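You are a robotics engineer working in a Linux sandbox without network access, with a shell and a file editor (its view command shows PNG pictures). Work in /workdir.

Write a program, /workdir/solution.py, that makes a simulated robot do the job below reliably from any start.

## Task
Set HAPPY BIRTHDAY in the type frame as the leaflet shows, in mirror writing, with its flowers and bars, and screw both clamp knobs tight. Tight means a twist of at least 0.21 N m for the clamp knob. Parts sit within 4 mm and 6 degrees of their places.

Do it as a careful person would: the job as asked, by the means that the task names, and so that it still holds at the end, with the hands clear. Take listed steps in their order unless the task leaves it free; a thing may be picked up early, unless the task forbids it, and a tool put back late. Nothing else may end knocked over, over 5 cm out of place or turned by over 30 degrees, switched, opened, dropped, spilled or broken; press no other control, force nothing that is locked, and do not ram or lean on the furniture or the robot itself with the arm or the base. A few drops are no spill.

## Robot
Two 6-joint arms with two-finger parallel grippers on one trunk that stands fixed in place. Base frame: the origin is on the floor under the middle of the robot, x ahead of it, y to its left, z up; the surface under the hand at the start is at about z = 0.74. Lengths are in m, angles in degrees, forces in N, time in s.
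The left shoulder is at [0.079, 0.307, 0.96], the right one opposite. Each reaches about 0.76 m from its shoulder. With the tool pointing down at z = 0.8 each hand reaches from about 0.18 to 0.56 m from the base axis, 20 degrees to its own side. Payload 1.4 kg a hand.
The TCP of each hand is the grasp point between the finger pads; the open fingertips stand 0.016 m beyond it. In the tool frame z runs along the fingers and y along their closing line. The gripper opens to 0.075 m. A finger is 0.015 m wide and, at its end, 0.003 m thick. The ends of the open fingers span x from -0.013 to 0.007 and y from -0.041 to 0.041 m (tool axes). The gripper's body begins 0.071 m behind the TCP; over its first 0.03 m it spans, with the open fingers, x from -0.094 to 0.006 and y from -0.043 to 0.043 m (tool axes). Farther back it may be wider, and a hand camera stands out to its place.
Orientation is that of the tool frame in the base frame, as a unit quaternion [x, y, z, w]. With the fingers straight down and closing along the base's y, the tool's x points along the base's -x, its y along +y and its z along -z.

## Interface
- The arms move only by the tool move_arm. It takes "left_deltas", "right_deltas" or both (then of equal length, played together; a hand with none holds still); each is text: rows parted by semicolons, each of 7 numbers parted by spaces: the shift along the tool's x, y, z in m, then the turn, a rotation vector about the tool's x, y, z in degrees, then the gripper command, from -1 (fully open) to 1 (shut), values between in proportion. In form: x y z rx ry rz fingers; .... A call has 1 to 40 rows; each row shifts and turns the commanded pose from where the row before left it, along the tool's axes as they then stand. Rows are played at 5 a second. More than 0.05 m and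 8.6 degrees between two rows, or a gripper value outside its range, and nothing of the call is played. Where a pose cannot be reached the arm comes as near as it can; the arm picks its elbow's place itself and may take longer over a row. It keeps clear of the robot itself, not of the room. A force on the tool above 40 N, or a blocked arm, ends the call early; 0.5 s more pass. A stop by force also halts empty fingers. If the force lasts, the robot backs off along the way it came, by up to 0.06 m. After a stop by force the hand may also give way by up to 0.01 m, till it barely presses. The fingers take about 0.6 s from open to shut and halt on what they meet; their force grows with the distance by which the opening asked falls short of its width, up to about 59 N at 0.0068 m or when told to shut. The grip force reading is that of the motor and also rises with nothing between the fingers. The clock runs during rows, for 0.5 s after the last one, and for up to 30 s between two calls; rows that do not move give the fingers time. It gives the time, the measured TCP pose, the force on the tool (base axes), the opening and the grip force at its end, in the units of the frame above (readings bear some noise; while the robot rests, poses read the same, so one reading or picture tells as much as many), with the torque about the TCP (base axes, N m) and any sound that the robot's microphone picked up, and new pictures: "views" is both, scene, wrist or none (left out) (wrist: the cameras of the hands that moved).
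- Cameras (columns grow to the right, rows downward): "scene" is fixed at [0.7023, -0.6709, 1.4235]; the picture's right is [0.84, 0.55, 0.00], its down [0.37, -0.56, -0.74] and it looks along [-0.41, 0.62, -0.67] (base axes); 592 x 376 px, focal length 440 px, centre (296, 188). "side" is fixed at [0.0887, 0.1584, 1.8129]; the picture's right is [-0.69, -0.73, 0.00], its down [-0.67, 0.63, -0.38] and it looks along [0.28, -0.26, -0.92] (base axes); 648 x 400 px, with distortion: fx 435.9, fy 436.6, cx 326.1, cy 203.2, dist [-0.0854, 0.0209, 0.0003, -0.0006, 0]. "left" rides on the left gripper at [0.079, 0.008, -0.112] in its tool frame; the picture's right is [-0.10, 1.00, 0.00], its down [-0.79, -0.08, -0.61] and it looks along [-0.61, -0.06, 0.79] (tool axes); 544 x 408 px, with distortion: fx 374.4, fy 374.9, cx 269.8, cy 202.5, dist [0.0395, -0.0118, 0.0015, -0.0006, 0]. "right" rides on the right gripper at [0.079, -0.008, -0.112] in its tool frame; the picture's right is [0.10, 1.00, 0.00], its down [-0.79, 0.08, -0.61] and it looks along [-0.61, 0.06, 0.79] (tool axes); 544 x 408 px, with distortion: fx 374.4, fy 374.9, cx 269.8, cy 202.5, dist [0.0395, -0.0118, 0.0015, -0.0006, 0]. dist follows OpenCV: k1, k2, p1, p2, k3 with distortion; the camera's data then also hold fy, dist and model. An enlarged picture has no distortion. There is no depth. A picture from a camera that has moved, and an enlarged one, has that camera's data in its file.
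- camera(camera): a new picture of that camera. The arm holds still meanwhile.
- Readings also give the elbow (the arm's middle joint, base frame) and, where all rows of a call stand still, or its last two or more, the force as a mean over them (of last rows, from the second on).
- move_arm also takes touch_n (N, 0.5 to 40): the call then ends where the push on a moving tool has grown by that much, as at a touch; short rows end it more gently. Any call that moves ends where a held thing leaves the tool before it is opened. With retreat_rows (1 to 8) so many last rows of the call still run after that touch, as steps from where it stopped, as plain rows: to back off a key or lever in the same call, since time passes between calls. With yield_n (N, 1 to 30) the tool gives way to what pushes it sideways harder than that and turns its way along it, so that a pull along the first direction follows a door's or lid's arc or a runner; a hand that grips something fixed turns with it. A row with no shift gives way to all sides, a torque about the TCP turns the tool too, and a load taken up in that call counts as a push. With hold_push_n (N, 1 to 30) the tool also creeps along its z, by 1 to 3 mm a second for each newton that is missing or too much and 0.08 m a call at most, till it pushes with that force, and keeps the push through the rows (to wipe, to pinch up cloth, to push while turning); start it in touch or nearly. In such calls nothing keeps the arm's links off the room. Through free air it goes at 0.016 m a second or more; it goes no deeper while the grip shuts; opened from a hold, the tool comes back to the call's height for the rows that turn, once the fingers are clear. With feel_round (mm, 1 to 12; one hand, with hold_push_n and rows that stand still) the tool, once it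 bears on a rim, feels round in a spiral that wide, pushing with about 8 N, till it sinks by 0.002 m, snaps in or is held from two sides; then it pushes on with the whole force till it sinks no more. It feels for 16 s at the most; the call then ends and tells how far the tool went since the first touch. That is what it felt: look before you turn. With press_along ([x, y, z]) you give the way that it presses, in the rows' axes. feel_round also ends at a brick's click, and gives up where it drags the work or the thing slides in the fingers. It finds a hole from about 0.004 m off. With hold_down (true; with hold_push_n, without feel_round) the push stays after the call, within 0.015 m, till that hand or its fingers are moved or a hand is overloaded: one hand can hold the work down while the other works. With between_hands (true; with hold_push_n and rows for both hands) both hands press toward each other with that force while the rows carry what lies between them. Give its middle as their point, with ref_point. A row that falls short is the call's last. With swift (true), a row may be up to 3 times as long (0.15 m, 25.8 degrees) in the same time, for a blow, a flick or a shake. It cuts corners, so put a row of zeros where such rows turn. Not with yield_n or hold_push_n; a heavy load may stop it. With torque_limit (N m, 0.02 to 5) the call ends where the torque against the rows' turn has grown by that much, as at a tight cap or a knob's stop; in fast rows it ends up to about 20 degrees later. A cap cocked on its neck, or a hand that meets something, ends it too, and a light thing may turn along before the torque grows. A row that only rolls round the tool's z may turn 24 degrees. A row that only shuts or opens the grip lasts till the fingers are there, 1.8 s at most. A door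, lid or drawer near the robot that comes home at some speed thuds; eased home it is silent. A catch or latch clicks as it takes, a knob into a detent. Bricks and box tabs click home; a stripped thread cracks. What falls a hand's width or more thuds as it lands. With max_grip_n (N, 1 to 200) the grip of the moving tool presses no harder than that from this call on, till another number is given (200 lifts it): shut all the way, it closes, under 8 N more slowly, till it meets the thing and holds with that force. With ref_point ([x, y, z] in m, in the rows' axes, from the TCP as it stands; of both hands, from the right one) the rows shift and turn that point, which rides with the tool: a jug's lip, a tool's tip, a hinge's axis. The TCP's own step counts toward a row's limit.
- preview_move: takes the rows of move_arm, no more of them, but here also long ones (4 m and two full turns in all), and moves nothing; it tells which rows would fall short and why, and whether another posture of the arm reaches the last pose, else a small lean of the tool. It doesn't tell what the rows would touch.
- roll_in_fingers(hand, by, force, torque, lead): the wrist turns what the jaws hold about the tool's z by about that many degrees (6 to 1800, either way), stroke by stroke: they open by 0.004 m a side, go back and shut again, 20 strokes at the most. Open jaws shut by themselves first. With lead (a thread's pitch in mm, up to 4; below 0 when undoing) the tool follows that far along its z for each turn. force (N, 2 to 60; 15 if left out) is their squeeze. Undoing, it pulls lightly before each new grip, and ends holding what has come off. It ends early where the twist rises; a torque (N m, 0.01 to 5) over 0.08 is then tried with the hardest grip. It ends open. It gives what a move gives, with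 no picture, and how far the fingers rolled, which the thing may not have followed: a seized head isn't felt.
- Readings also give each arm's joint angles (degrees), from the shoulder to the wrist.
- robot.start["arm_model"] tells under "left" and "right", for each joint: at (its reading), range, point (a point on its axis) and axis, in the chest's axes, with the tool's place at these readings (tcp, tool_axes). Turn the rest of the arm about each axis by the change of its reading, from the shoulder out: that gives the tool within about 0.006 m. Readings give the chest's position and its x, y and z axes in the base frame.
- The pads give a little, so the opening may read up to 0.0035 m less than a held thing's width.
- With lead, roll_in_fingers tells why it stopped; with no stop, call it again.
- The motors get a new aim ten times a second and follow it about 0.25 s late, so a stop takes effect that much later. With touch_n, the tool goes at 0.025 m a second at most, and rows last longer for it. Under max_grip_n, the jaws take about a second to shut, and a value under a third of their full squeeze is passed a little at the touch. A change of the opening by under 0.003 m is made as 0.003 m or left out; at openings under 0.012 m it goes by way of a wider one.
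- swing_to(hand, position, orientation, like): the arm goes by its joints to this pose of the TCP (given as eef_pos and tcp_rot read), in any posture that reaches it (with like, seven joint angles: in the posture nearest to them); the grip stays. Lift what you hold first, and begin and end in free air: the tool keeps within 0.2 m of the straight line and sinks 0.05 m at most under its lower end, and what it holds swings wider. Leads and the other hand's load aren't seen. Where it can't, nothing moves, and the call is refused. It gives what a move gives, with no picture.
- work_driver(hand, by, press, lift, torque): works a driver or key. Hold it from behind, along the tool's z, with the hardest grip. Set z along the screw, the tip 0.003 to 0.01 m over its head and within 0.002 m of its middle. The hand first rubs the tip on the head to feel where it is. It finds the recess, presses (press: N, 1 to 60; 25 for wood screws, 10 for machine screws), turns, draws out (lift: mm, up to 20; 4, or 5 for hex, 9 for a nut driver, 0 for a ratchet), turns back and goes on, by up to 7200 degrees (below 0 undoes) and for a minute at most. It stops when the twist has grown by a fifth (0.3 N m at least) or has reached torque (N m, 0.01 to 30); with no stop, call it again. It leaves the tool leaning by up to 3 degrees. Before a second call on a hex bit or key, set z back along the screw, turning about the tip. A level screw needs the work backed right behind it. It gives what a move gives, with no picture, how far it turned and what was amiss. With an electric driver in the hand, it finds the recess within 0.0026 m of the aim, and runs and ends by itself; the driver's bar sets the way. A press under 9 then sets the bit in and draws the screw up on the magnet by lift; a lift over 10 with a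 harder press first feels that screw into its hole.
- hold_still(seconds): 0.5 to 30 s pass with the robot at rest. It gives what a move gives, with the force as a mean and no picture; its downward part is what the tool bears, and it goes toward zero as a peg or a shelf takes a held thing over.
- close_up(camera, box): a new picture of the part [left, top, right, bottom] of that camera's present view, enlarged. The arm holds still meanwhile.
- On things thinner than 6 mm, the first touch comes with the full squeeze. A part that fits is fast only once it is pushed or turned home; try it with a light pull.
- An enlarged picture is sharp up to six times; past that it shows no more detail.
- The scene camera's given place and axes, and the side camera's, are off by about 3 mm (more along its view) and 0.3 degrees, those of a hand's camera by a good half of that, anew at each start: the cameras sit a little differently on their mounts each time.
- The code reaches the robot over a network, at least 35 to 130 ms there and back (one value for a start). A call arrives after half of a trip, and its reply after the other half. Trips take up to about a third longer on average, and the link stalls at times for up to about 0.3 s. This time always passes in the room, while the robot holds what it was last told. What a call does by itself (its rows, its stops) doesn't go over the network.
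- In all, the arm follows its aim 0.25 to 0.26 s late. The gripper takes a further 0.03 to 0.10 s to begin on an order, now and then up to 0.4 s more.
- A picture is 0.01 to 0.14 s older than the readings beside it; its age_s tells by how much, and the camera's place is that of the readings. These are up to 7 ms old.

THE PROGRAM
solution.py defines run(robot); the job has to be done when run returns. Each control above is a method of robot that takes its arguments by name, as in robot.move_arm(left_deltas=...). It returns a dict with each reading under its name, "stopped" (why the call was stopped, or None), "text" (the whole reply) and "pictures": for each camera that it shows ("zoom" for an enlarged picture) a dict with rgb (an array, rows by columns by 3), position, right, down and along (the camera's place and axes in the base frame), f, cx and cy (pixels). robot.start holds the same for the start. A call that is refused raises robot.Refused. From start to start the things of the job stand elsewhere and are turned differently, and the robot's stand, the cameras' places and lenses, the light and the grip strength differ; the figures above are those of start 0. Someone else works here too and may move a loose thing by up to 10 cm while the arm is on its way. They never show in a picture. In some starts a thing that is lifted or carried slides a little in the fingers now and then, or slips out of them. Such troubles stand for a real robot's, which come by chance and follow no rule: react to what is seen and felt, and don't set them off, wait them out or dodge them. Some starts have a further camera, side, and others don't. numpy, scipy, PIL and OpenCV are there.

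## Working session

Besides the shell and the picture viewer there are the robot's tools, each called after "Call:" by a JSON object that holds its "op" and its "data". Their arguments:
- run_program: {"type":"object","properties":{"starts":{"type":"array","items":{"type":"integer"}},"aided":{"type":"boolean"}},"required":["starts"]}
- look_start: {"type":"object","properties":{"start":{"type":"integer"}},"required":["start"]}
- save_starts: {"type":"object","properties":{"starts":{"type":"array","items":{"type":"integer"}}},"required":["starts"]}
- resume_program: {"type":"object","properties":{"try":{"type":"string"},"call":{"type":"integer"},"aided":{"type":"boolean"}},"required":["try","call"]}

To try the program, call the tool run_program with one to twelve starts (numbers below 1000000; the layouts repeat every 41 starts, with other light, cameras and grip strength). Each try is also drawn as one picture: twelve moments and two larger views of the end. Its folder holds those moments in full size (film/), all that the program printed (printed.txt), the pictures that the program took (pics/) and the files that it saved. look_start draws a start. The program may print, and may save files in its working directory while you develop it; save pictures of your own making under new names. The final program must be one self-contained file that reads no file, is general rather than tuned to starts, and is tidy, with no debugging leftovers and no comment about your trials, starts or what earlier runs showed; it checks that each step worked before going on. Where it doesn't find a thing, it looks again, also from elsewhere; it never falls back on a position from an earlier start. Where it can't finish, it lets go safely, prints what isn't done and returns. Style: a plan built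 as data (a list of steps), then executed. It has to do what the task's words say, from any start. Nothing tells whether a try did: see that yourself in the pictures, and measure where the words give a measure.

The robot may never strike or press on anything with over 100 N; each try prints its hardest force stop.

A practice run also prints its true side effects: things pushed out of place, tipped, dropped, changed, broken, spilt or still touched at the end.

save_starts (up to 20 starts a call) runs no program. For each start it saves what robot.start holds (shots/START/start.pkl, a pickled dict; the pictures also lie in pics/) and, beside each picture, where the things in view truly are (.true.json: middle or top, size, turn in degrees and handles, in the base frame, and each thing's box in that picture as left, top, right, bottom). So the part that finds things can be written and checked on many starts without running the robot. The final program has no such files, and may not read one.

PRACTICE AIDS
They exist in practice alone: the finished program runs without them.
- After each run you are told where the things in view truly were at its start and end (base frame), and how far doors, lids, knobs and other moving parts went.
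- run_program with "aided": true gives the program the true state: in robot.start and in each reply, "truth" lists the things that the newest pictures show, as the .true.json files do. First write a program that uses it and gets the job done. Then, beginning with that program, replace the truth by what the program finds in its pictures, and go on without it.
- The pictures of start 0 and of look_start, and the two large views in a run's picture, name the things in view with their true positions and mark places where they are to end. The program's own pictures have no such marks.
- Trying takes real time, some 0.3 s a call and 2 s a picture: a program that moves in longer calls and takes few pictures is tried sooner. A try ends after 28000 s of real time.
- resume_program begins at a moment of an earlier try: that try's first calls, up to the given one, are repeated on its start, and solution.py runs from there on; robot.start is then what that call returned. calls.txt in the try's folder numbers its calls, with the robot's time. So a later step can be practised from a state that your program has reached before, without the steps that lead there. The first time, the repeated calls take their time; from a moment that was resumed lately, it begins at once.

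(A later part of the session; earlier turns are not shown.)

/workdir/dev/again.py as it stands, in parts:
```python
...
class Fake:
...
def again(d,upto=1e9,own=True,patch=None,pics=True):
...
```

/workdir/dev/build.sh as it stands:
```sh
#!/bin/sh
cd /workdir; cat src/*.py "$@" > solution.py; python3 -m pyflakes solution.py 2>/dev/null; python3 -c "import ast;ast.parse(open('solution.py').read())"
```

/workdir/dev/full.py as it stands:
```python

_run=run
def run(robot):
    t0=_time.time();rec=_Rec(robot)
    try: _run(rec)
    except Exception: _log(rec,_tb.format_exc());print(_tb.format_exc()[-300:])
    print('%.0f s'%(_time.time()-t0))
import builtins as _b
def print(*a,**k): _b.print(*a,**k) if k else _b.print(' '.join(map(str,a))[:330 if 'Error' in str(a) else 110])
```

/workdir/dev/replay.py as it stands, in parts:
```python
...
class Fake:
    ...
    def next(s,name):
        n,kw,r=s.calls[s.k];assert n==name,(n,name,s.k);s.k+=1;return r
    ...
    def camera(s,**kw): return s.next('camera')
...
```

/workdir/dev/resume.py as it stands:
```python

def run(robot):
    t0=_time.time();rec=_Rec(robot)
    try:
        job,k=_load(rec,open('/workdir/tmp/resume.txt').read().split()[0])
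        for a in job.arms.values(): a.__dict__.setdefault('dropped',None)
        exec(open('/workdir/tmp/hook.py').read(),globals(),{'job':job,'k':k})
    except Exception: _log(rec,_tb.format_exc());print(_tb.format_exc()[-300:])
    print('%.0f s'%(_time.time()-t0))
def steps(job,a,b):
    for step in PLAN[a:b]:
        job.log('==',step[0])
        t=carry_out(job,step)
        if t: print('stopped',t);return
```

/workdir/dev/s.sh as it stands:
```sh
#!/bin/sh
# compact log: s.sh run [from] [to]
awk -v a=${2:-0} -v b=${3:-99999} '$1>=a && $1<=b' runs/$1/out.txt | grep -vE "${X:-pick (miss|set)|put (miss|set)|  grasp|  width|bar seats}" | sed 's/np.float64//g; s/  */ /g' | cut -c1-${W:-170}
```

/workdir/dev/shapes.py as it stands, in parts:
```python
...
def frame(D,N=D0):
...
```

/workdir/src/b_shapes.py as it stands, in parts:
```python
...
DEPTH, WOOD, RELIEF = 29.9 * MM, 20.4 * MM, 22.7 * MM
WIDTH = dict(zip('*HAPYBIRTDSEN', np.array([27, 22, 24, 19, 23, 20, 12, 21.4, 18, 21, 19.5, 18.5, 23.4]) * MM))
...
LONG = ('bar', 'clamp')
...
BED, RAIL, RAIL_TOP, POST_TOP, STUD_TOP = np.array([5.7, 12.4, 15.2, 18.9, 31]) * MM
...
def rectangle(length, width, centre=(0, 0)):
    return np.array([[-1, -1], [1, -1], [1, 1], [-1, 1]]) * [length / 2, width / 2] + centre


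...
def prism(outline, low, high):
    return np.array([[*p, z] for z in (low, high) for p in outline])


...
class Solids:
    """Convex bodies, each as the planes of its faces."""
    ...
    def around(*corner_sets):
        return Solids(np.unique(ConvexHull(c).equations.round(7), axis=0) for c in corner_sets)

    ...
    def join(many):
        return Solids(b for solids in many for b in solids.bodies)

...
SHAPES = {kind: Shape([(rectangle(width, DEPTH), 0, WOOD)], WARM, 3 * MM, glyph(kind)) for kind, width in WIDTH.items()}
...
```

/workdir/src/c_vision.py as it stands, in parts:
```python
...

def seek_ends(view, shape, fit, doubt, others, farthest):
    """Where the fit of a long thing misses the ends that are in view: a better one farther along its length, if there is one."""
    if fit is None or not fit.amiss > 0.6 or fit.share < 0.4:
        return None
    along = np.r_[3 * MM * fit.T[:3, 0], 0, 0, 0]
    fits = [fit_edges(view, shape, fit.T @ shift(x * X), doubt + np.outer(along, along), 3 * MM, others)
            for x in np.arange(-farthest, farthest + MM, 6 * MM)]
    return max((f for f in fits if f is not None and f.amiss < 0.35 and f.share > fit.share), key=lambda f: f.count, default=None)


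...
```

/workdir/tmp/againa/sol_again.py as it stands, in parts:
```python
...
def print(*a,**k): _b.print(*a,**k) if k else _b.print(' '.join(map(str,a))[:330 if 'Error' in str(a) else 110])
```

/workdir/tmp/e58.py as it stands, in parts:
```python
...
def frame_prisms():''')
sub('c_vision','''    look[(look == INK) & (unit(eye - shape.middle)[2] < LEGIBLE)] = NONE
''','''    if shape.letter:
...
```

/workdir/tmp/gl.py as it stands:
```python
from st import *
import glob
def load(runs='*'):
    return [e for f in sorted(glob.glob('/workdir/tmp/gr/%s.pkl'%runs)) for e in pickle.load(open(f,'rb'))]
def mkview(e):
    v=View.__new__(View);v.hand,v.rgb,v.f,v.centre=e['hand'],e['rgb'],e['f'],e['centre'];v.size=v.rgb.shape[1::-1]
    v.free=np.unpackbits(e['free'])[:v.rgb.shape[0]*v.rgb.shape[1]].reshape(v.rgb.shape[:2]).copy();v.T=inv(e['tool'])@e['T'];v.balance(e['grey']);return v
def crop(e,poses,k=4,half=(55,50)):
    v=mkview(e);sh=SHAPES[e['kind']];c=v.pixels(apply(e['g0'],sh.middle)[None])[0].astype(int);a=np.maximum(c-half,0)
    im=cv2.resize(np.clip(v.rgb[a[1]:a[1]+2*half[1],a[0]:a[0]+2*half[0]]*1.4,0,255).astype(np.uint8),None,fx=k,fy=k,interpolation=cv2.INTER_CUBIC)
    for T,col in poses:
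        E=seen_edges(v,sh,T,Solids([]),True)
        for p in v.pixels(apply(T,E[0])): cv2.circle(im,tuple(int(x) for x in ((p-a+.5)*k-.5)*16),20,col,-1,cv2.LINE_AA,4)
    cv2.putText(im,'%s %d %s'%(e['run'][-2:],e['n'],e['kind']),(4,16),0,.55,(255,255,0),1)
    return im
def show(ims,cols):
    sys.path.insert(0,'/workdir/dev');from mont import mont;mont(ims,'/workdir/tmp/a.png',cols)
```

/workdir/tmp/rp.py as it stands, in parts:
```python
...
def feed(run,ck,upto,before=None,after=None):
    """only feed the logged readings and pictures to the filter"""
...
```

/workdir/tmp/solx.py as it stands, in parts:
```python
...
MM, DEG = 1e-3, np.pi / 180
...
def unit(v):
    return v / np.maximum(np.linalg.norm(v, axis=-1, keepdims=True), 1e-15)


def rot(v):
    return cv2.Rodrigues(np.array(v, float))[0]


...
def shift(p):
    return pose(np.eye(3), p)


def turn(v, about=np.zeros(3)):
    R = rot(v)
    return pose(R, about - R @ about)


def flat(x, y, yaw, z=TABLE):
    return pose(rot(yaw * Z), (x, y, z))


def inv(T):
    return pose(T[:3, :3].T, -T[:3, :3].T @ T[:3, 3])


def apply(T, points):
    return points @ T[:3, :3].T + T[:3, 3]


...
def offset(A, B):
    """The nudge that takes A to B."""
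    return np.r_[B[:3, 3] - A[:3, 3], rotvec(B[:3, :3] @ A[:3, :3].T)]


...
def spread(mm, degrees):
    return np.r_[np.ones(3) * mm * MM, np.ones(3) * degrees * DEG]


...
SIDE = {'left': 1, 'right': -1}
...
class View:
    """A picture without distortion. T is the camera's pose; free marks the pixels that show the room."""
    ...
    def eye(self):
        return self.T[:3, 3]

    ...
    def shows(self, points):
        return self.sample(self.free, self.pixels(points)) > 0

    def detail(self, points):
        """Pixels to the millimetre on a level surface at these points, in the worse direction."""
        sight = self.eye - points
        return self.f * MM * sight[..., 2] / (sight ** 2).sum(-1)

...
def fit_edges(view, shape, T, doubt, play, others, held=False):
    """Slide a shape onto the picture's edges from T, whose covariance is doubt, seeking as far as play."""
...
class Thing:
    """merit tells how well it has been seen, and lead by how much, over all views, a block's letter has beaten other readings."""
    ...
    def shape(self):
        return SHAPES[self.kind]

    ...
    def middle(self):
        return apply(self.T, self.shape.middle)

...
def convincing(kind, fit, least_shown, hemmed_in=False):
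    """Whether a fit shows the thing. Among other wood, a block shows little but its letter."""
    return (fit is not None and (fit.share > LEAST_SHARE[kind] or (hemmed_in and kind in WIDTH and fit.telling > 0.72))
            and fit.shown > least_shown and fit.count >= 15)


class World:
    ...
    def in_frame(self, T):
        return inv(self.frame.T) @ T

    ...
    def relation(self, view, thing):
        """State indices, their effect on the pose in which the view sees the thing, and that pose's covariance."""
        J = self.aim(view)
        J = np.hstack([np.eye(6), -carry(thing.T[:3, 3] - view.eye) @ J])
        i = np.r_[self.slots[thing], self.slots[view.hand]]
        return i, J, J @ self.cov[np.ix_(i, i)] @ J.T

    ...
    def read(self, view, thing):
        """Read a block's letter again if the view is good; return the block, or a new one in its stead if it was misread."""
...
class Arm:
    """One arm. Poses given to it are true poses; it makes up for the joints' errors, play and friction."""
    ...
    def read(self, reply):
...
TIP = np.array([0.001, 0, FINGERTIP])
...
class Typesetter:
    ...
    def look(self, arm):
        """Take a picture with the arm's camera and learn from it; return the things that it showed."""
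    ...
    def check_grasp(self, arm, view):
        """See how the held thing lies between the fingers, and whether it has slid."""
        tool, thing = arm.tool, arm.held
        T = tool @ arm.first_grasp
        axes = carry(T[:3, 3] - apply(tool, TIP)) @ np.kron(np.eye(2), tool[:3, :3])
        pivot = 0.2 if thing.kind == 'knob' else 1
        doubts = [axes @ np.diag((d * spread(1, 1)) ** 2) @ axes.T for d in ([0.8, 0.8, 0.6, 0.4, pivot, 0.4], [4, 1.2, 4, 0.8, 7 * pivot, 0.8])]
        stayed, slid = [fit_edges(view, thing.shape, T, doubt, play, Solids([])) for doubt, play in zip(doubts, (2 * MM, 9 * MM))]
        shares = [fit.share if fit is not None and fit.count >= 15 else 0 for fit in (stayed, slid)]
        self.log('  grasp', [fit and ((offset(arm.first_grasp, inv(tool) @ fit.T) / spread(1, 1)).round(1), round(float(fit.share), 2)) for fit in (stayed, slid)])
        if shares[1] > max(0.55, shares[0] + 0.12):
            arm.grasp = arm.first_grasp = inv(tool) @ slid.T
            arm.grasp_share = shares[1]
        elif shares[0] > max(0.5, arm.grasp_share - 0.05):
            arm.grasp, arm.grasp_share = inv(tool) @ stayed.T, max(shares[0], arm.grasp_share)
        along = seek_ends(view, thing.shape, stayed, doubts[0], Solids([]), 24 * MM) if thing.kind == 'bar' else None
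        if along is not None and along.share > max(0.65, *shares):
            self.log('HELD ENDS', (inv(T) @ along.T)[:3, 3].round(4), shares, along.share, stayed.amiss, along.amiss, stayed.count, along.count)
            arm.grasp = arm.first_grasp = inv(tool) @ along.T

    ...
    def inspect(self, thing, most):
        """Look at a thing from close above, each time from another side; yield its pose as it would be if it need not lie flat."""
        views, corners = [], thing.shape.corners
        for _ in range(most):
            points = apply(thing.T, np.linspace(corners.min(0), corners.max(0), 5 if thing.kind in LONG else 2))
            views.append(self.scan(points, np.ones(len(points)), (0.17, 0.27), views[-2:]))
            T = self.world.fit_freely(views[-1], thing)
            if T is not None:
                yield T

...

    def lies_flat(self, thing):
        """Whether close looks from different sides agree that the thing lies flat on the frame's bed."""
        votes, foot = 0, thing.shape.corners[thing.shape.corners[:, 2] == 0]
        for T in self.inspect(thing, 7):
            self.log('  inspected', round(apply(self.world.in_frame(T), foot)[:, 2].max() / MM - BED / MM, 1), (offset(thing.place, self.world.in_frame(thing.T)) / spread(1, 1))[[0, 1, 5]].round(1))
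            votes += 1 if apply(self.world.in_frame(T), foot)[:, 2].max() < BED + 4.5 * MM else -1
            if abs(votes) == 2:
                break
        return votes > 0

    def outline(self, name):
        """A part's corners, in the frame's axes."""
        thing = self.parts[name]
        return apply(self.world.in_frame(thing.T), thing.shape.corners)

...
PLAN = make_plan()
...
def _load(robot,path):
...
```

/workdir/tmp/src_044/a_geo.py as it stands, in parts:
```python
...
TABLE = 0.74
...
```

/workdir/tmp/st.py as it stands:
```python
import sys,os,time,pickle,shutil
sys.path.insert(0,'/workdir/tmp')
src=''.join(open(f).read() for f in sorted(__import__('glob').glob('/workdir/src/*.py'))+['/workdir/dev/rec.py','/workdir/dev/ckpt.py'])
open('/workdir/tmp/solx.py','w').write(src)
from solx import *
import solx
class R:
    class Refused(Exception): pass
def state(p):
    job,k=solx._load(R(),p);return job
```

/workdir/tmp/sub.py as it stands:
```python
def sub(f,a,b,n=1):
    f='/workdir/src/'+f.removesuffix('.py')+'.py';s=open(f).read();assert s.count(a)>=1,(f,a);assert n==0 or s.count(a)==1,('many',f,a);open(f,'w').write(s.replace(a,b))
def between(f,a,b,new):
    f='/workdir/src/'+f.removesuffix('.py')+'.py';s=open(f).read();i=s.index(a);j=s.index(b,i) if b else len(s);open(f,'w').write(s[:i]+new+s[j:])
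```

View /workdir/tmp/a.png

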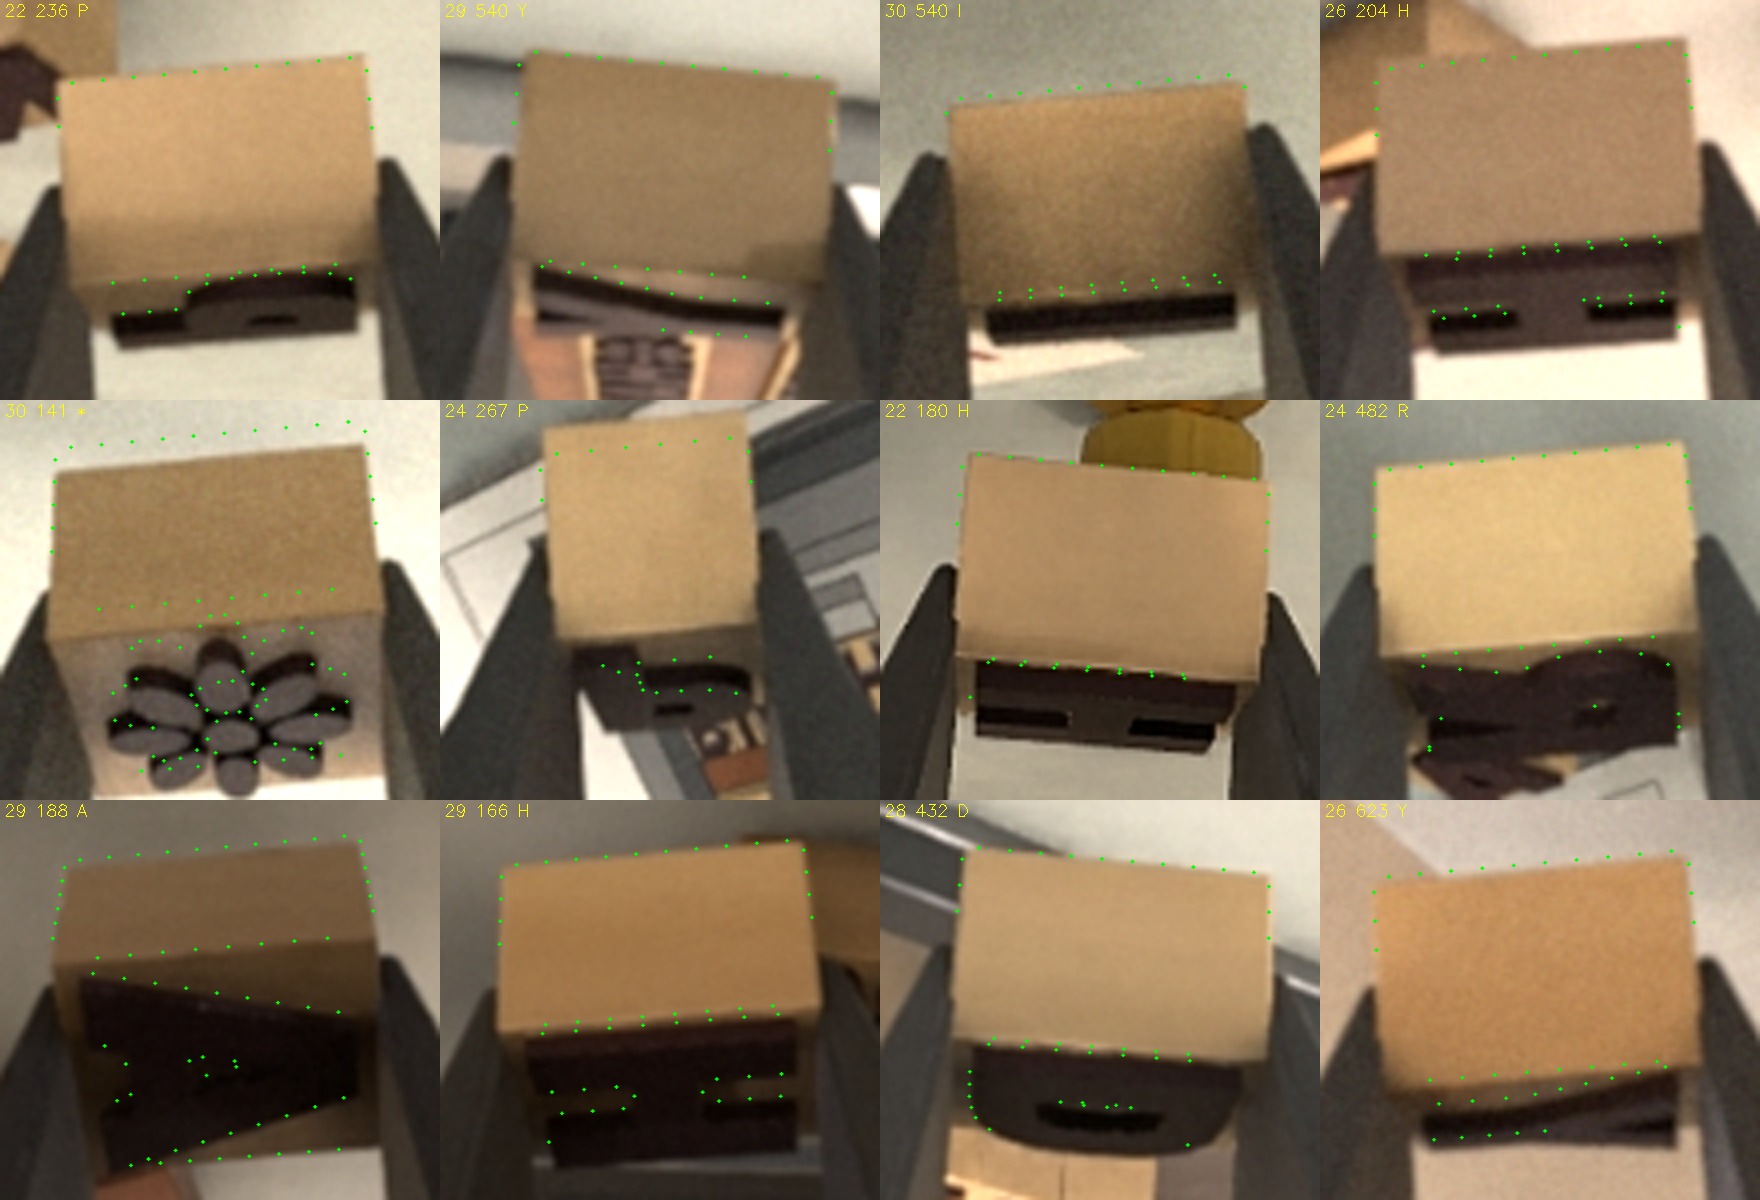

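```bash
cd /workdir/tmp; cat > e59.py <<'E'
from sub import *
sub('g_job','doubt, play, Solids([])) for doubt, play in zip(doubts','doubt, play, Solids([]), True) for doubt, play in zip(doubts')
E
python3 e59.py; cat > g3.py <<'E'
from gl import *
import itertools,types
D=load();G={}
for e in D: G.setdefault((e['run'],e['n0']),[]).append(e)
job=types.SimpleNamespace(log=lambda *a:L.append(a))
def go(es,g0):
    global L
    arm=types.SimpleNamespace(tool=np.eye(4),held=Thing(es[0]['kind'],None),first_grasp=g0,grasp=g0,grasp_share=0.0);out=[]
    for e in es:
        L=[];b=arm.first_grasp;Typesetter.check_grasp(job,arm,mkview(e));out.append((arm.grasp,arm.first_grasp is not b,[f and f[1] for f in L[0][1]]))
    return out
def dev(a,b,kind):
    m=shift(SHAPES[kind].middle);return (offset(a@m,b@m)/spread(1,1))[[0,2,4]]
if __name__=='__main__':
    n=0;fin=[]
    for key,es in G.items():
        out=go(es,es[0]['g0']);n+=1;kind=es[0]['kind'];d=dev(es[0]['g0'],out[-1][0],kind);fin.append(d)
        if any(o[1] for o in out) and (np.hypot(*d[:2])>1.8 or abs(d[2])>2.5):
            print(key[0][-2:],es[0]['n'],kind,' | '.join('%s>%s %s'%(*o[2],dev(es[0]['g0'],o[0],kind).round(1)) if o[1] else str(o[2][0]) for o in out))
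    print(n,np.percentile(abs(np.array(fin)),[50,90,97,100],axis=0).round(1).T)
E
python3 g3.py
```

```text
21 698 knob 0.53>0.74 [ 0.7 -1.8  1.3] | 0.77 | 0.71 | 0.65
23 311 bar 0.79 | 0.7 | 0.72 | 0.4>0.65 [0.6 2.8 0.2]
24 267 P 0.32>0.92 [ 1.4  2.4 -0.6] | 0.92 | 0.92
26 179 * 0.86 | 0.89 | 0.92 | 0.73>0.88 [ 1.  -1.8  0.8]
26 204 H 0.6 | 0.73>0.86 [ 1.6 -1.6  0.5] | 0.9 | 0.86
26 390 B 0.59 | 0.41>0.56 [-1.1  2.1  1. ] | 0.65
27 74 * 0.78 | 0.59>0.78 [ 1.4 -2.  -0.4] | 0.86 | 0.87
27 139 A 0.67 | 0.62>0.85 [ 0.9 -1.8 -0.2] | 0.85 | 0.94
27 538 clamp 0.91 | 0.13>0.94 [2.3 2.5 1.2] | 0.91 | 0.86
27 605 knob 0.68 | 0.59>0.76 [ 0.8 -2.2 -0.8] | 0.73
29 266 Y 0.78>0.91 [ 0.4 -2.7 -0.7] | 0.63 | 0.79 | 0.75
29 446 T 0.87 | 0.55>0.87 [-1.5  2.5  2.3] | 0.65 | 0.74
30 96 clamp 0.77>0.89 [ 0.7 -2.1  0.6] | 0.88 | 0.89
30 141 * 0.25>0.74 [-0.9 -3.4 -0.8] | 0.72 | 0.78 | 0.82
30 540 I 0.67>0.93 [-1.   0.7  6.5] | 0.78>0.83 [-1.1  0.9  6.4] | 0.94 | 1.0
279 [[0.2 0.9 1.4 2.3]
 [0.2 0.8 2.  3.6]
 [0.3 0.9 1.6 6.4]]
```

```bash
cd /workdir/tmp; cat > g4.py <<'E'
from g3 import *
import g3,inspect,textwrap
src=textwrap.dedent(inspect.getsource(Typesetter.check_grasp))
def variant(margin,sig,rot_):
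    s=src.replace('shares[0] + 0.12','shares[0] + %g'%margin).replace('[4, 1.2, 4, 0.8, 7 * pivot, 0.8]','[%g, 1.2, %g, 0.8, %g * pivot, 0.8]'%(sig,sig,rot_))
    ns={};exec(s,vars(solx),ns);Typesetter.check_grasp=ns['check_grasp']
keys=[k for k in G if G[k][0]['kind'] in WIDTH]
_mk=g3.mkview;cache={}
g3.mkview=lambda e:cache.setdefault(id(e),None) or cache.__setitem__(id(e),_mk(e)) or cache[id(e)]
res={}
V=((.12,4,7),(.25,4,7),(.25,2.5,4),(.18,2.5,4),(.18,2,3))
for key in keys[::2]:
    es=G[key];kind=es[0]['kind'];g0=es[0]['g0'];cache.clear()
    for v in V:
        variant(*v);rng=np.random.default_rng(key[1])
        for size in (0,2,4,6):
            a=rng.uniform(0,2*np.pi);r=rng.normal()*size*DEG
            g=shift(size*MM*np.array([np.cos(a),0,np.sin(a)]))@turn(r*Y,TIP)@g0
            d=dev(g0,go(es,g)[-1][0],kind);res.setdefault((v,size),[]).append([np.hypot(*d[:2]),abs(d[2])])
for v in V: print(v,' || '.join(str(np.percentile(res[v,s],[50,90,98],axis=0).T.round(1).tolist()) for s in (0,2,4,6)))
E
time python3 g4.py
```

```text
(0.12, 4, 7) [[0.3, 1.1, 2.3], [0.3, 0.8, 1.6]] || [[1.1, 1.8, 2.2], [0.7, 1.7, 3.3]] || [[0.8, 3.1, 3.6], [0.8, 1.7, 3.7]] || [[0.9, 2.6, 5.5], [0.8, 2.1, 5.4]]
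(0.25, 4, 7) [[0.3, 0.8, 1.4], [0.3, 0.6, 0.9]] || [[1.2, 1.7, 2.1], [0.7, 1.7, 2.8]] || [[1.1, 3.6, 3.8], [1.0, 2.3, 6.3]] || [[1.0, 4.7, 5.8], [0.9, 3.7, 11.3]]
(0.25, 2.5, 4) [[0.3, 0.8, 1.2], [0.3, 0.6, 0.9]] || [[1.2, 1.7, 2.1], [0.6, 1.9, 2.8]] || [[1.1, 3.6, 3.8], [1.0, 2.3, 5.1]] || [[1.3, 4.7, 5.9], [1.0, 3.7, 6.1]]
(0.18, 2.5, 4) [[0.3, 0.8, 2.0], [0.3, 0.6, 0.9]] || [[1.2, 1.7, 2.1], [0.7, 1.7, 2.7]] || [[1.1, 3.5, 3.7], [1.0, 2.2, 4.4]] || [[1.3, 4.0, 5.9], [0.9, 3.4, 5.9]]
(0.18, 2, 3) [[0.3, 0.8, 1.6], [0.3, 0.7, 0.9]] || [[1.2, 1.7, 2.1], [0.7, 1.8, 2.7]] || [[1.2, 3.6, 3.8], [1.0, 2.5, 4.6]] || [[1.6, 5.7, 6.0], [1.1, 5.2, 13.2]]
real	1m4.144s
user	0m58.899s
sys	0m1.012s
```

```bash
cd /workdir/tmp; cat > e60.py <<'E'
from sub import *
sub('g_job','shares[0] + 0.12','shares[0] + 0.18')
sub('g_job','[4, 1.2, 4, 0.8, 7 * pivot, 0.8]','[3.5, 1.2, 3.5, 0.8, 5 * pivot, 0.8]')
E
python3 e60.py; cat > d3.py <<'E'
from rp import *
import io,contextlib
solx.Typesetter.look=solx._look
new=solx.lost_in_ink
for run in ('044_start23','044_start26','044_start22','044_start30'):
    cks=sorted(int(f[-8:-4]) for f in glob.glob('/workdir/runs/%s/s*.pkl'%run))
    for f in (lambda s,E,sight:np.zeros(len(E),bool),new):
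        solx.lost_in_ink=f;cnt=[];t0=time.time()
        with contextlib.redirect_stdout(io.StringIO()):
            job=feed(run,cks[1],cks[2],None,lambda j,n,a,seen:cnt.append(len(seen)))
        T=[t for t in job.world.things if t.kind in WIDTH]
        print(run,cnt,''.join(sorted(t.kind for t in T)),'merit %.2f %.2f'%(min(t.merit for t in T),np.mean([t.merit for t in T])),'%.0fs'%(time.time()-t0))
E
python3 d3.py
```

```text
044_start23 [6, 7, 5, 10, 6, 2, 4, 6, 4, 6, 2, 7, 4, 3, 2, 2] **AABDEHHINPPRSTYY merit 0.81 0.94 20s
044_start23 [6, 7, 5, 10, 6, 2, 4, 6, 6, 6, 2, 7, 4, 3, 2, 2] **AABDEHHINPPRSTYY merit 0.81 0.94 23s
044_start26 [5, 9, 6, 5, 4, 4, 3, 4, 9, 4, 3, 8, 2, 2, 4, 7, 4, 6] **AABDEHHINPPRSTYY merit 0.78 0.94 16s
044_start26 [5, 9, 6, 5, 4, 4, 3, 4, 9, 4, 3, 8, 2, 2, 4, 7, 4, 6] **AABDEHHINPPRSTYY merit 0.78 0.94 15s
044_start22 [8, 5, 8, 3, 5, 1, 10, 4, 5, 7, 8, 4] **AABDEHHINPPRSTYY merit 0.74 0.92 5s
044_start22 [8, 5, 8, 3, 5, 1, 10, 4, 5, 7, 8, 4] **AABDEHHINPPRSTYY merit 0.74 0.92 5s
044_start30 [8, 7, 4, 6, 5, 2, 2, 9, 9, 8, 5, 1, 3, 4, 7, 0, 7, 5, 1] **AABDEHHINPPRSTYY merit 0.82 0.92 15s
044_start30 [8, 7, 4, 6, 5, 2, 2, 9, 9, 7, 5, 1, 3, 4, 7, 0, 7, 5, 1] **AABDEHHINPPRSTYY merit 0.82 0.92 16s
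```

```bash
cd /workdir; echo /workdir/runs/044_start29/s0562.pkl > tmp/resume.txt
cat > tmp/hook.py <<'E'
def go(job,k):
    for a in job.arms.values(): a.read(job.robot.hold_still(seconds=0.5))
    k=[s[0] for s in PLAN].index('close up the second row')-1
    del job.parts[1,7]
    steps(job,k,k+3)
go(job,k)
E
sh dev/build.sh dev/rec.py dev/ckpt.py dev/drop.py dev/resume.py
```

```text
(no output)
```

Call:
{"op": "resume_program", "data": {"try": "044_start29", "call": 562}}

```text
start 29: the program ran to its end; ended at 1135 s after 111 calls; force stops 0; side effects: none; picture: runs/046_start29/film.png
truly, at the start (base frame, m): flower type block middle [0.361, -0.049, 0.752], turned -22.0 degrees; letter h type block middle [0.548, -0.311, 0.752], turned -42.0 degrees; letter a type block middle [0.411, 0.203, 0.752], turned -173.0 degrees; letter p type block middle [0.351, 0.259, 0.752], turned 178.0 degrees; letter p type block middle [0.457, -0.204, 0.752], turned -30.0 degrees; letter y type block middle [0.676, 0.304, 0.752], turned 39.0 degrees; flower type block middle [0.449, 0.34, 0.752], turned -74.0 degrees; letter b type block middle [0.434, 0.404, 0.752], turned 19.0 degrees; letter i type block middle [0.386, 0.112, 0.752], turned 127.0 degrees; letter r type block middle [0.407, 0.26, 0.752], turned 167.0 degrees; letter t type block middle [0.604, -0.354, 0.752], turned 22.0 degrees; letter h type block middle [0.483, 0.268, 0.752], turned 100.0 degrees; letter d type block middle [0.358, -0.175, 0.752], turned 98.0 degrees; letter a type block middle [0.578, 0.244, 0.752], turned 107.0 degrees; letter y type block middle [0.555, -0.207, 0.752], turned -93.0 degrees; spacing bar middle [0.598, 0.433, 0.747], turned 113.0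 degrees
truly, at the end (base frame, m): flower type block middle [0.558, 0.116, 0.758], turned -90.0 degrees; letter h type block middle [0.51, 0.051, 0.758], turned 90.0 degrees; letter a type block middle [0.51, 0.095, 0.758], turned -90.0 degrees; letter p type block middle [0.558, 0.051, 0.758], turned -90.0 degrees; letter p type block middle [0.558, 0.07, 0.758], turned -90.0 degrees; letter y type block middle [0.558, 0.091, 0.758], turned -90.0 degrees; flower type block middle [0.558, -0.018, 0.758], turned -90.0 degrees; letter b type block middle [0.51, -0.022, 0.758], turned -90.0 degrees; letter i type block middle [0.51, -0.006, 0.758], turned 90.0 degrees; letter r type block middle [0.51, 0.011, 0.758], turned -90.0 degrees; letter t type block middle [0.51, 0.031, 0.758], turned -90.0 degrees; letter h type block middle [0.558, 0.006, 0.758], turned 90.0 degrees; letter d type block middle [0.51, 0.072, 0.758], turned -90.0 degrees; letter a type block middle [0.558, 0.029, 0.758], turned -90.0 degrees; letter y type block middle [0.51, 0.118, 0.758], turned -90.0 degrees; spacing bar middle [0.582, 0.05, 0.753], turned 90.0 degrees
181 s
```

```bash
cd /workdir; sh dev/s.sh 046_start29 | cut -c1-150 | head -50
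```

```text
 564 912 == set Y of BIRTHDAY
 564 912 lies False [ 1.7 0.3 0.1 -0. -0. -1.2]
 568 918 inspected 3.9 [ 1.9 -0.2 -1.7]
 573 934 inspected 16.5 [ 1.9 -0.2 -1.7]
 576 945 inspected 4.6 [ 2.1 -0.4 -1.8]
 578 952 inspected 2.0 [-1.2 -1.3 1.6]
 582 962 inspected 13.1 [ 2.4 2. -3.3]
 582 962 TROUBLE set Y of BIRTHDAY the Y does not lie flat in the frame 
 586 968 locate Y [0.498 0.136 0.763] 0.64 [0.92]
 588 974 locate Y [0.504 0.136 0.756] 0.8 [0.89 0.83]
 590 981 locate Y [0.504 0.136 0.756] 0.87 [0.89 0.83 0.91]
 592 984 locate Y [0.504 0.136 0.756] 0.89 [0.89 0.83 0.91 0.9 ]
 592 984 located Y False [0.509 0.131 0.763] [-0.45 0. 0.89] -88 ([((1.32), False, [-0.5, 0.0, 0.9]), ((1.32), False, [-0.5, 0.0, 0.9]), ((1.32), Fals
 592 984 righting ((3.4), 'left', 1.0, array([ 0., 0., -1.]), array([-0., -0., 1.]), array([-0., -0., 1.]))
 600 1001 lay down Y 0.6 [0.45 0.25] [0. 0. 1.] [0. 0. 1.]
 607 1015 put down [ 1.1 -0.8 2.8 0.2 -0.6 -0.3]
 613 1022 locate Y [0.45 0.25 0.749] 0.66 [0.91]
 615 1028 locate Y [0.45 0.25 0.749] 0.85 [0.91 0.9 ]
 617 1032 locate Y [0.45 0.25 0.749] 0.92 [0.91 0.9 0.94]
 619 1036 locate Y [0.45 0.25 0.749] 0.92 [0.91 0.9 0.94 0.86]
 619 1036 located Y True [0.451 0.249 0.75 ] [-0. 0. 1.] 90 ([((1.47), True, [-0.0, 0.0, 1.0]), ((1.47), True, [-0.0, 0.0, 1.0]), ((1.2), True, [-1.0,
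 620 1036 scan {'Y': 1} 4
 622 1042 move Y left cost 0.0 direct [0.451 0.249] [-1.794 0. 26.831] [ 0.174 0. -0.985] 0.0479
 637 1066 put down [1.1 5.7 1.3 0.6 0. 0.5]
 642 1072 lies False [ 0.1 0.2 0. -0. -0. 0.1]
 644 1079 inspected 1.7 [ 0.1 0.3 -0.1]
 646 1084 inspected 0.2 [ 0.1 0.3 -0.2]
 646 1084 == close up the second row
 646 1084 short [(0.3), (0.1), (0.1), (0.2), (0.2), (0.1), (0.1), (-0.1)]
 646 1084 == lay the clamp bar
 646 1084 move clamp right cost 5.2 direct [ 0.574 -0.085] [ 0. 9.519 32.699] [-0. -0.643 -0.766] 0.0417
 665 1116 put down [-1.1 3.5 2.6 0.5 0. 0.2]
 668 1119 lies False [-0.6 0.1 -0. 0. 0. -0.2]
 670 1123 inspected 0.3 [-0.5 0.2 -0.2]
 673 1135 inspected 2.4 [-1. 0.1 -0. ]
```

```bash
cd /workdir/tmp; cat > d4.py <<'E'
from rp import *
import io,contextlib,copy
solx.Typesetter.look=solx._look
def feed2(run,ckpath,upto,after):
    d='/workdir/runs/'+run;fake=again.Fake.__new__(again.Fake)
    fake.files=sorted(glob.glob(d+'/pics/*.png'),key=lambda f:int(os.path.basename(f).split('_')[0]));fake.f=open(d+'/log.pkl','rb');fake.fat(pickle.load(fake.f))
    job,k=solx._load(R(),ckpath);solx.Arm.picture=lambda s:View(s.robot.camera(s.hand)["pictures"][s.hand],s.hand)
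    for n in range(job.robot.n+1,upto+1):
        name,kw,r=pickle.load(fake.f);r=fake.fat(r) if 'refused' not in r else r;job.robot.n=n
        if name=='camera' and kw['camera'] in SIDE:
            job.robot.camera=lambda camera:r;seen=job.look(job.arms[kw['camera']]);after(job,n,job.arms[kw['camera']],seen)
        elif name=='hold_still': [a.read(r) for a in job.arms.values()]
        elif name!='camera' and 'refused' not in r: job.arms[next((k[:-7] for k in kw if k.endswith('_deltas')),kw.get('hand'))].read(r)
S=[]
def grab(tag,names):
    def after(job,n,arm,seen):
        w=job.world
        for nm in names:
            t=job.parts[nm]
            if t in w.things and arm.view.detail(t.middle)>.7 and arm.view.shows(t.middle[None])[0] and not arm.held:
                S.append((tag,n,t.kind,arm.view,t.T.copy() if tag!='tilt' else w.frame.T@t.place,w.frame.T.copy(),w.relation(arm.view,t)[2],w.around(t.T,t.kind,[t])))
    return after
os.chdir('/workdir/tmp/again')
feed2('046_start29','/workdir/runs/044_start29/s0562.pkl',592,grab('tilt',[(1,7)]))
for run in ('044_start20','044_start21','044_start22','044_start23','044_start26','044_start28'):
    cks=sorted(int(f[-8:-4]) for f in glob.glob('/workdir/runs/%s/s*.pkl'%run))
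    with contextlib.redirect_stdout(io.StringIO()):
        feed(run,cks[-2],cks[-1],None,grab('flat',[(1,7),(0,6),(1,1),(1,4),(0,0)]))
        feed(run,cks[12],cks[13],None,grab('flat',[(0,6),(0,3),(0,0)]))
pickle.dump(S,open('/workdir/tmp/flat.pkl','wb'));print(len(S),sum(s[0]=='tilt' for s in S))
E
python3 d4.py; cat > d5.py <<'E'
from st import *
S=pickle.load(open('flat.pkl','rb'));flat_=[]
for tag,n,kind,view,T0,F,C,others in S:
    sh=SHAPES[kind];foot=sh.corners[sh.corners[:,2]==0];out=[]
    tilt=min(10*DEG,4*MM/sh.radius);doubt=C+np.diag(np.r_[2*MM,2*MM,4*MM,tilt,tilt,tilt/2]**2)
    for a in (0*X,X,-X,Y,-Y):
        Rr=rot(22*DEG*a);pivot=foot[(foot@Rr.T)[:,2].argmin()]
        fit=fit_edges(view,sh,T0@turn(22*DEG*a,pivot),doubt,8*MM,others)
        if convincing(kind,fit,.3,True): out.append((fit.count,round(fit.share,2),round(fit.telling,2),round((apply(inv(F)@fit.T,foot)[:,2].max()-BED)/MM,1)))
        else: out.append(None)
    best=max([o for o in out if o],default=None,key=lambda o:o[0]*o[1])
    if tag=='tilt': print(n,out[0],best)
    else: flat_.append((out[0][3] if out[0] else np.nan,best[3] if best else np.nan))
A=np.array(flat_);print(len(A),np.isnan(A).sum(0));print(np.nanpercentile(A,[0,5,50,90,95,98,100],axis=0).T.round(1))
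E
python3 d5.py | sed 's/np.[a-z]*64//g'
```

```text
77 11
568 ((35), (0.17), (0.9), (5.7)) ((58), (0.65), (1.0), (9.5))
570 None ((19), (0.9), (0.0), (6.2))
573 ((52), (0.69), (0.69), (16.6)) ((52), (0.69), (0.69), (16.6))
576 ((37), (0.21), (0.87), (6.9)) ((57), (0.62), (0.93), (10.4))
578 ((37), (0.35), (0.9), (2.5)) ((37), (0.35), (0.9), (2.5))
580 None None
582 ((53), (0.64), (0.83), (13.6)) ((53), (0.64), (0.83), (13.6))
586 ((35), (0.26), (0.86), (3.2)) ((35), (0.26), (0.86), (3.2))
588 None ((19), (0.83), (0.0), (7.7))
590 ((38), (0.33), (0.83), (5.9)) ((38), (0.33), (0.83), (5.9))
592 ((58), (0.74), (0.9), (11.6)) ((58), (0.74), (0.9), (11.6))
66 [6 4]
[[-0.4 -0.2  1.1  2.   2.5  4.2  5.1]
 [-0.4 -0.2  1.2  5.1 11.6 13.2 16.2]]
```

```bash
cd /workdir/tmp; cat > d6.py <<'E'
from st import *
import itertools
S=pickle.load(open('flat.pkl','rb'));G={}
for tag,n,kind,view,T0,F,C,others in S:
    sh=SHAPES[kind];tilt=min(10*DEG,4*MM/sh.radius);doubt=C+np.diag(np.r_[2*MM,2*MM,4*MM,tilt,tilt,tilt/2]**2)
    fit=fit_edges(view,sh,T0,doubt,8*MM,others)
    if convincing(kind,fit,.3,True): G.setdefault((tag,kind,tuple((T0[:2,3]*100).round())),[]).append((n,inv(F)@fit.T,apply(inv(F),view.eye)))
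def tri(L,p):
    A=[];b=[]
    for _,T,eye in L:
        P=apply(T,p);s=unit(eye-P);W=np.eye(3)-0.99*np.outer(s,s);A.append(W);b.append(W@P)
    return np.linalg.solve(sum(A),sum(b))
for m in (2,3):
  R={'flat':[],'tilt':[]}
  for (tag,kind,_),L in G.items():
    for c in itertools.combinations(L,m):
        s=[unit(e-T[:3,3]) for _,T,e in c]
        if max(np.linalg.norm(a-b) for a in s for b in s)<0.5: continue
        top=prism(rectangle(WIDTH[kind],DEPTH),WOOD,WOOD)[:4]
        R[tag].append([(tri(c,WOOD*Z)[2]-BED-WOOD)/MM,(max(tri(c,p)[2] for p in top)-BED-WOOD)/MM])
  for tag in R: print(m,tag,len(R[tag]),np.percentile(R[tag],[0,10,50,90,100],axis=0).T.round(1).tolist())
E
python3 d6.py
```

```text
2 flat 22 [[-0.1, 0.0, 0.2, 0.4, 0.6], [0.1, 0.2, 0.5, 0.8, 1.0]]
2 tilt 19 [[5.6, 5.8, 6.1, 6.6, 7.2], [7.6, 7.9, 9.7, 10.4, 10.9]]
3 flat 21 [[0.0, 0.0, 0.2, 0.3, 0.5], [0.2, 0.2, 0.5, 0.6, 0.9]]
3 tilt 53 [[5.6, 5.9, 6.2, 6.6, 7.1], [7.7, 8.0, 9.5, 10.3, 10.8]]
```

```bash
cd /workdir/tmp; cat > e61.py <<'E'
from sub import *
between('g_job','    def lies_flat(self','    def outline(self','''    def lies_flat(self, thing):
        """Whether the thing lies flat on the frame's bed, going by where sight lines from different sides to its top corners cross."""
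        top, lines, flat_enough = thing.shape.hulls[0][4:], [], False
        for eye, T in self.inspect(thing, 8):
            lines.append((apply(T, top), unit(eye - apply(T, top))))
            rise = crossings(*map(np.array, zip(*lines)))[:, 2].max() - TABLE - BED - top[0, 2]
            baseline = max(np.linalg.norm(sights - lines[-1][1], axis=1).mean() for _, sights in lines)
            flat_enough = rise < (4.5 if thing.kind in LONG else 3) * MM
            self.log('  inspected', round(rise / MM, 1), round(baseline, 2), (offset(thing.place, self.world.in_frame(thing.T)) / spread(1, 1))[[0, 1, 5]].round(1))
            if (flat_enough and baseline > 0.45) or len(lines) == 4:
                break
        return flat_enough

''')
sub('g_job','''each time from another side; yield its pose as it would be if it need not lie flat."""''','''each time from another side; yield the eye, and the pose in which that sees it."""''')
sub('g_job','''                yield T
''','''                yield views[-1].eye, T
''')
sub('c_vision','''def seek_ends(''','''def crossings(points, sights):
    """Where the sight lines through these points cross; the first axis runs over the views."""
    weights = np.eye(3) - 0.99 * sights[..., None] * sights[..., None, :]
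    return np.linalg.solve(weights.sum(0), (weights @ points[..., None]).sum(0))[..., 0]


def seek_ends(''')
E
python3 e61.py; grep -n "^TABLE\|TABLE =" ../src/*.py; grep -n "TABLE" ../src/a_geo.py ../src/c_vision.py | head -5; cd ..; sh dev/build.sh dev/rec.py dev/ckpt.py dev/drop.py dev/resume.py; cd tmp; python3 -c "
from st import *
for r in ('044_start29/s0562','044_start24/s0668','044_start30/s0340'):
    print(state('/workdir/runs/'+r+'.pkl').world.frame.T[2].round(4))"
```

```text
../src/a_geo.py:18:TABLE = 0.74
../src/a_geo.py:18:TABLE = 0.74
../src/a_geo.py:55:def flat(x, y, yaw, z=TABLE):
../src/c_vision.py:231:    above = view.from_above(TABLE + WOOD + 1.5 * MM, CELL, 0.45)
../src/c_vision.py:240:        x, y, _ = view.on_plane(view.pixels(points[tuple(cell)][None]), TABLE + 0.6 * KNOB_TOP)[0]
../src/c_vision.py:290:    above = view.from_above(TABLE + z, step, 0.4)
[ 0.005 -0.     1.     0.74 ]
[0.002 0.002 1.    0.74 ]
[0.002 0.001 1.    0.74 ]
```

```bash
cd /workdir/tmp; cat > e62.py <<'E'
from sub import *
sub('g_job','[:, 2].max() - TABLE - BED - top[0, 2]','[:, 2].max() - BED - top[0, 2]')
sub('g_job','''each time from another side; yield the eye, and the pose in which that sees it."""''','''each time from another side; yield the eye and the pose seen, in the frame's axes."""''')
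sub('g_job','''                yield views[-1].eye, T
''','''                yield self.world.in_frame(views[-1].T)[:3, 3], self.world.in_frame(T)
''')
E
python3 e62.py; cd ..; sh dev/build.sh dev/rec.py dev/ckpt.py dev/full.py
```

```text
(no output)
```

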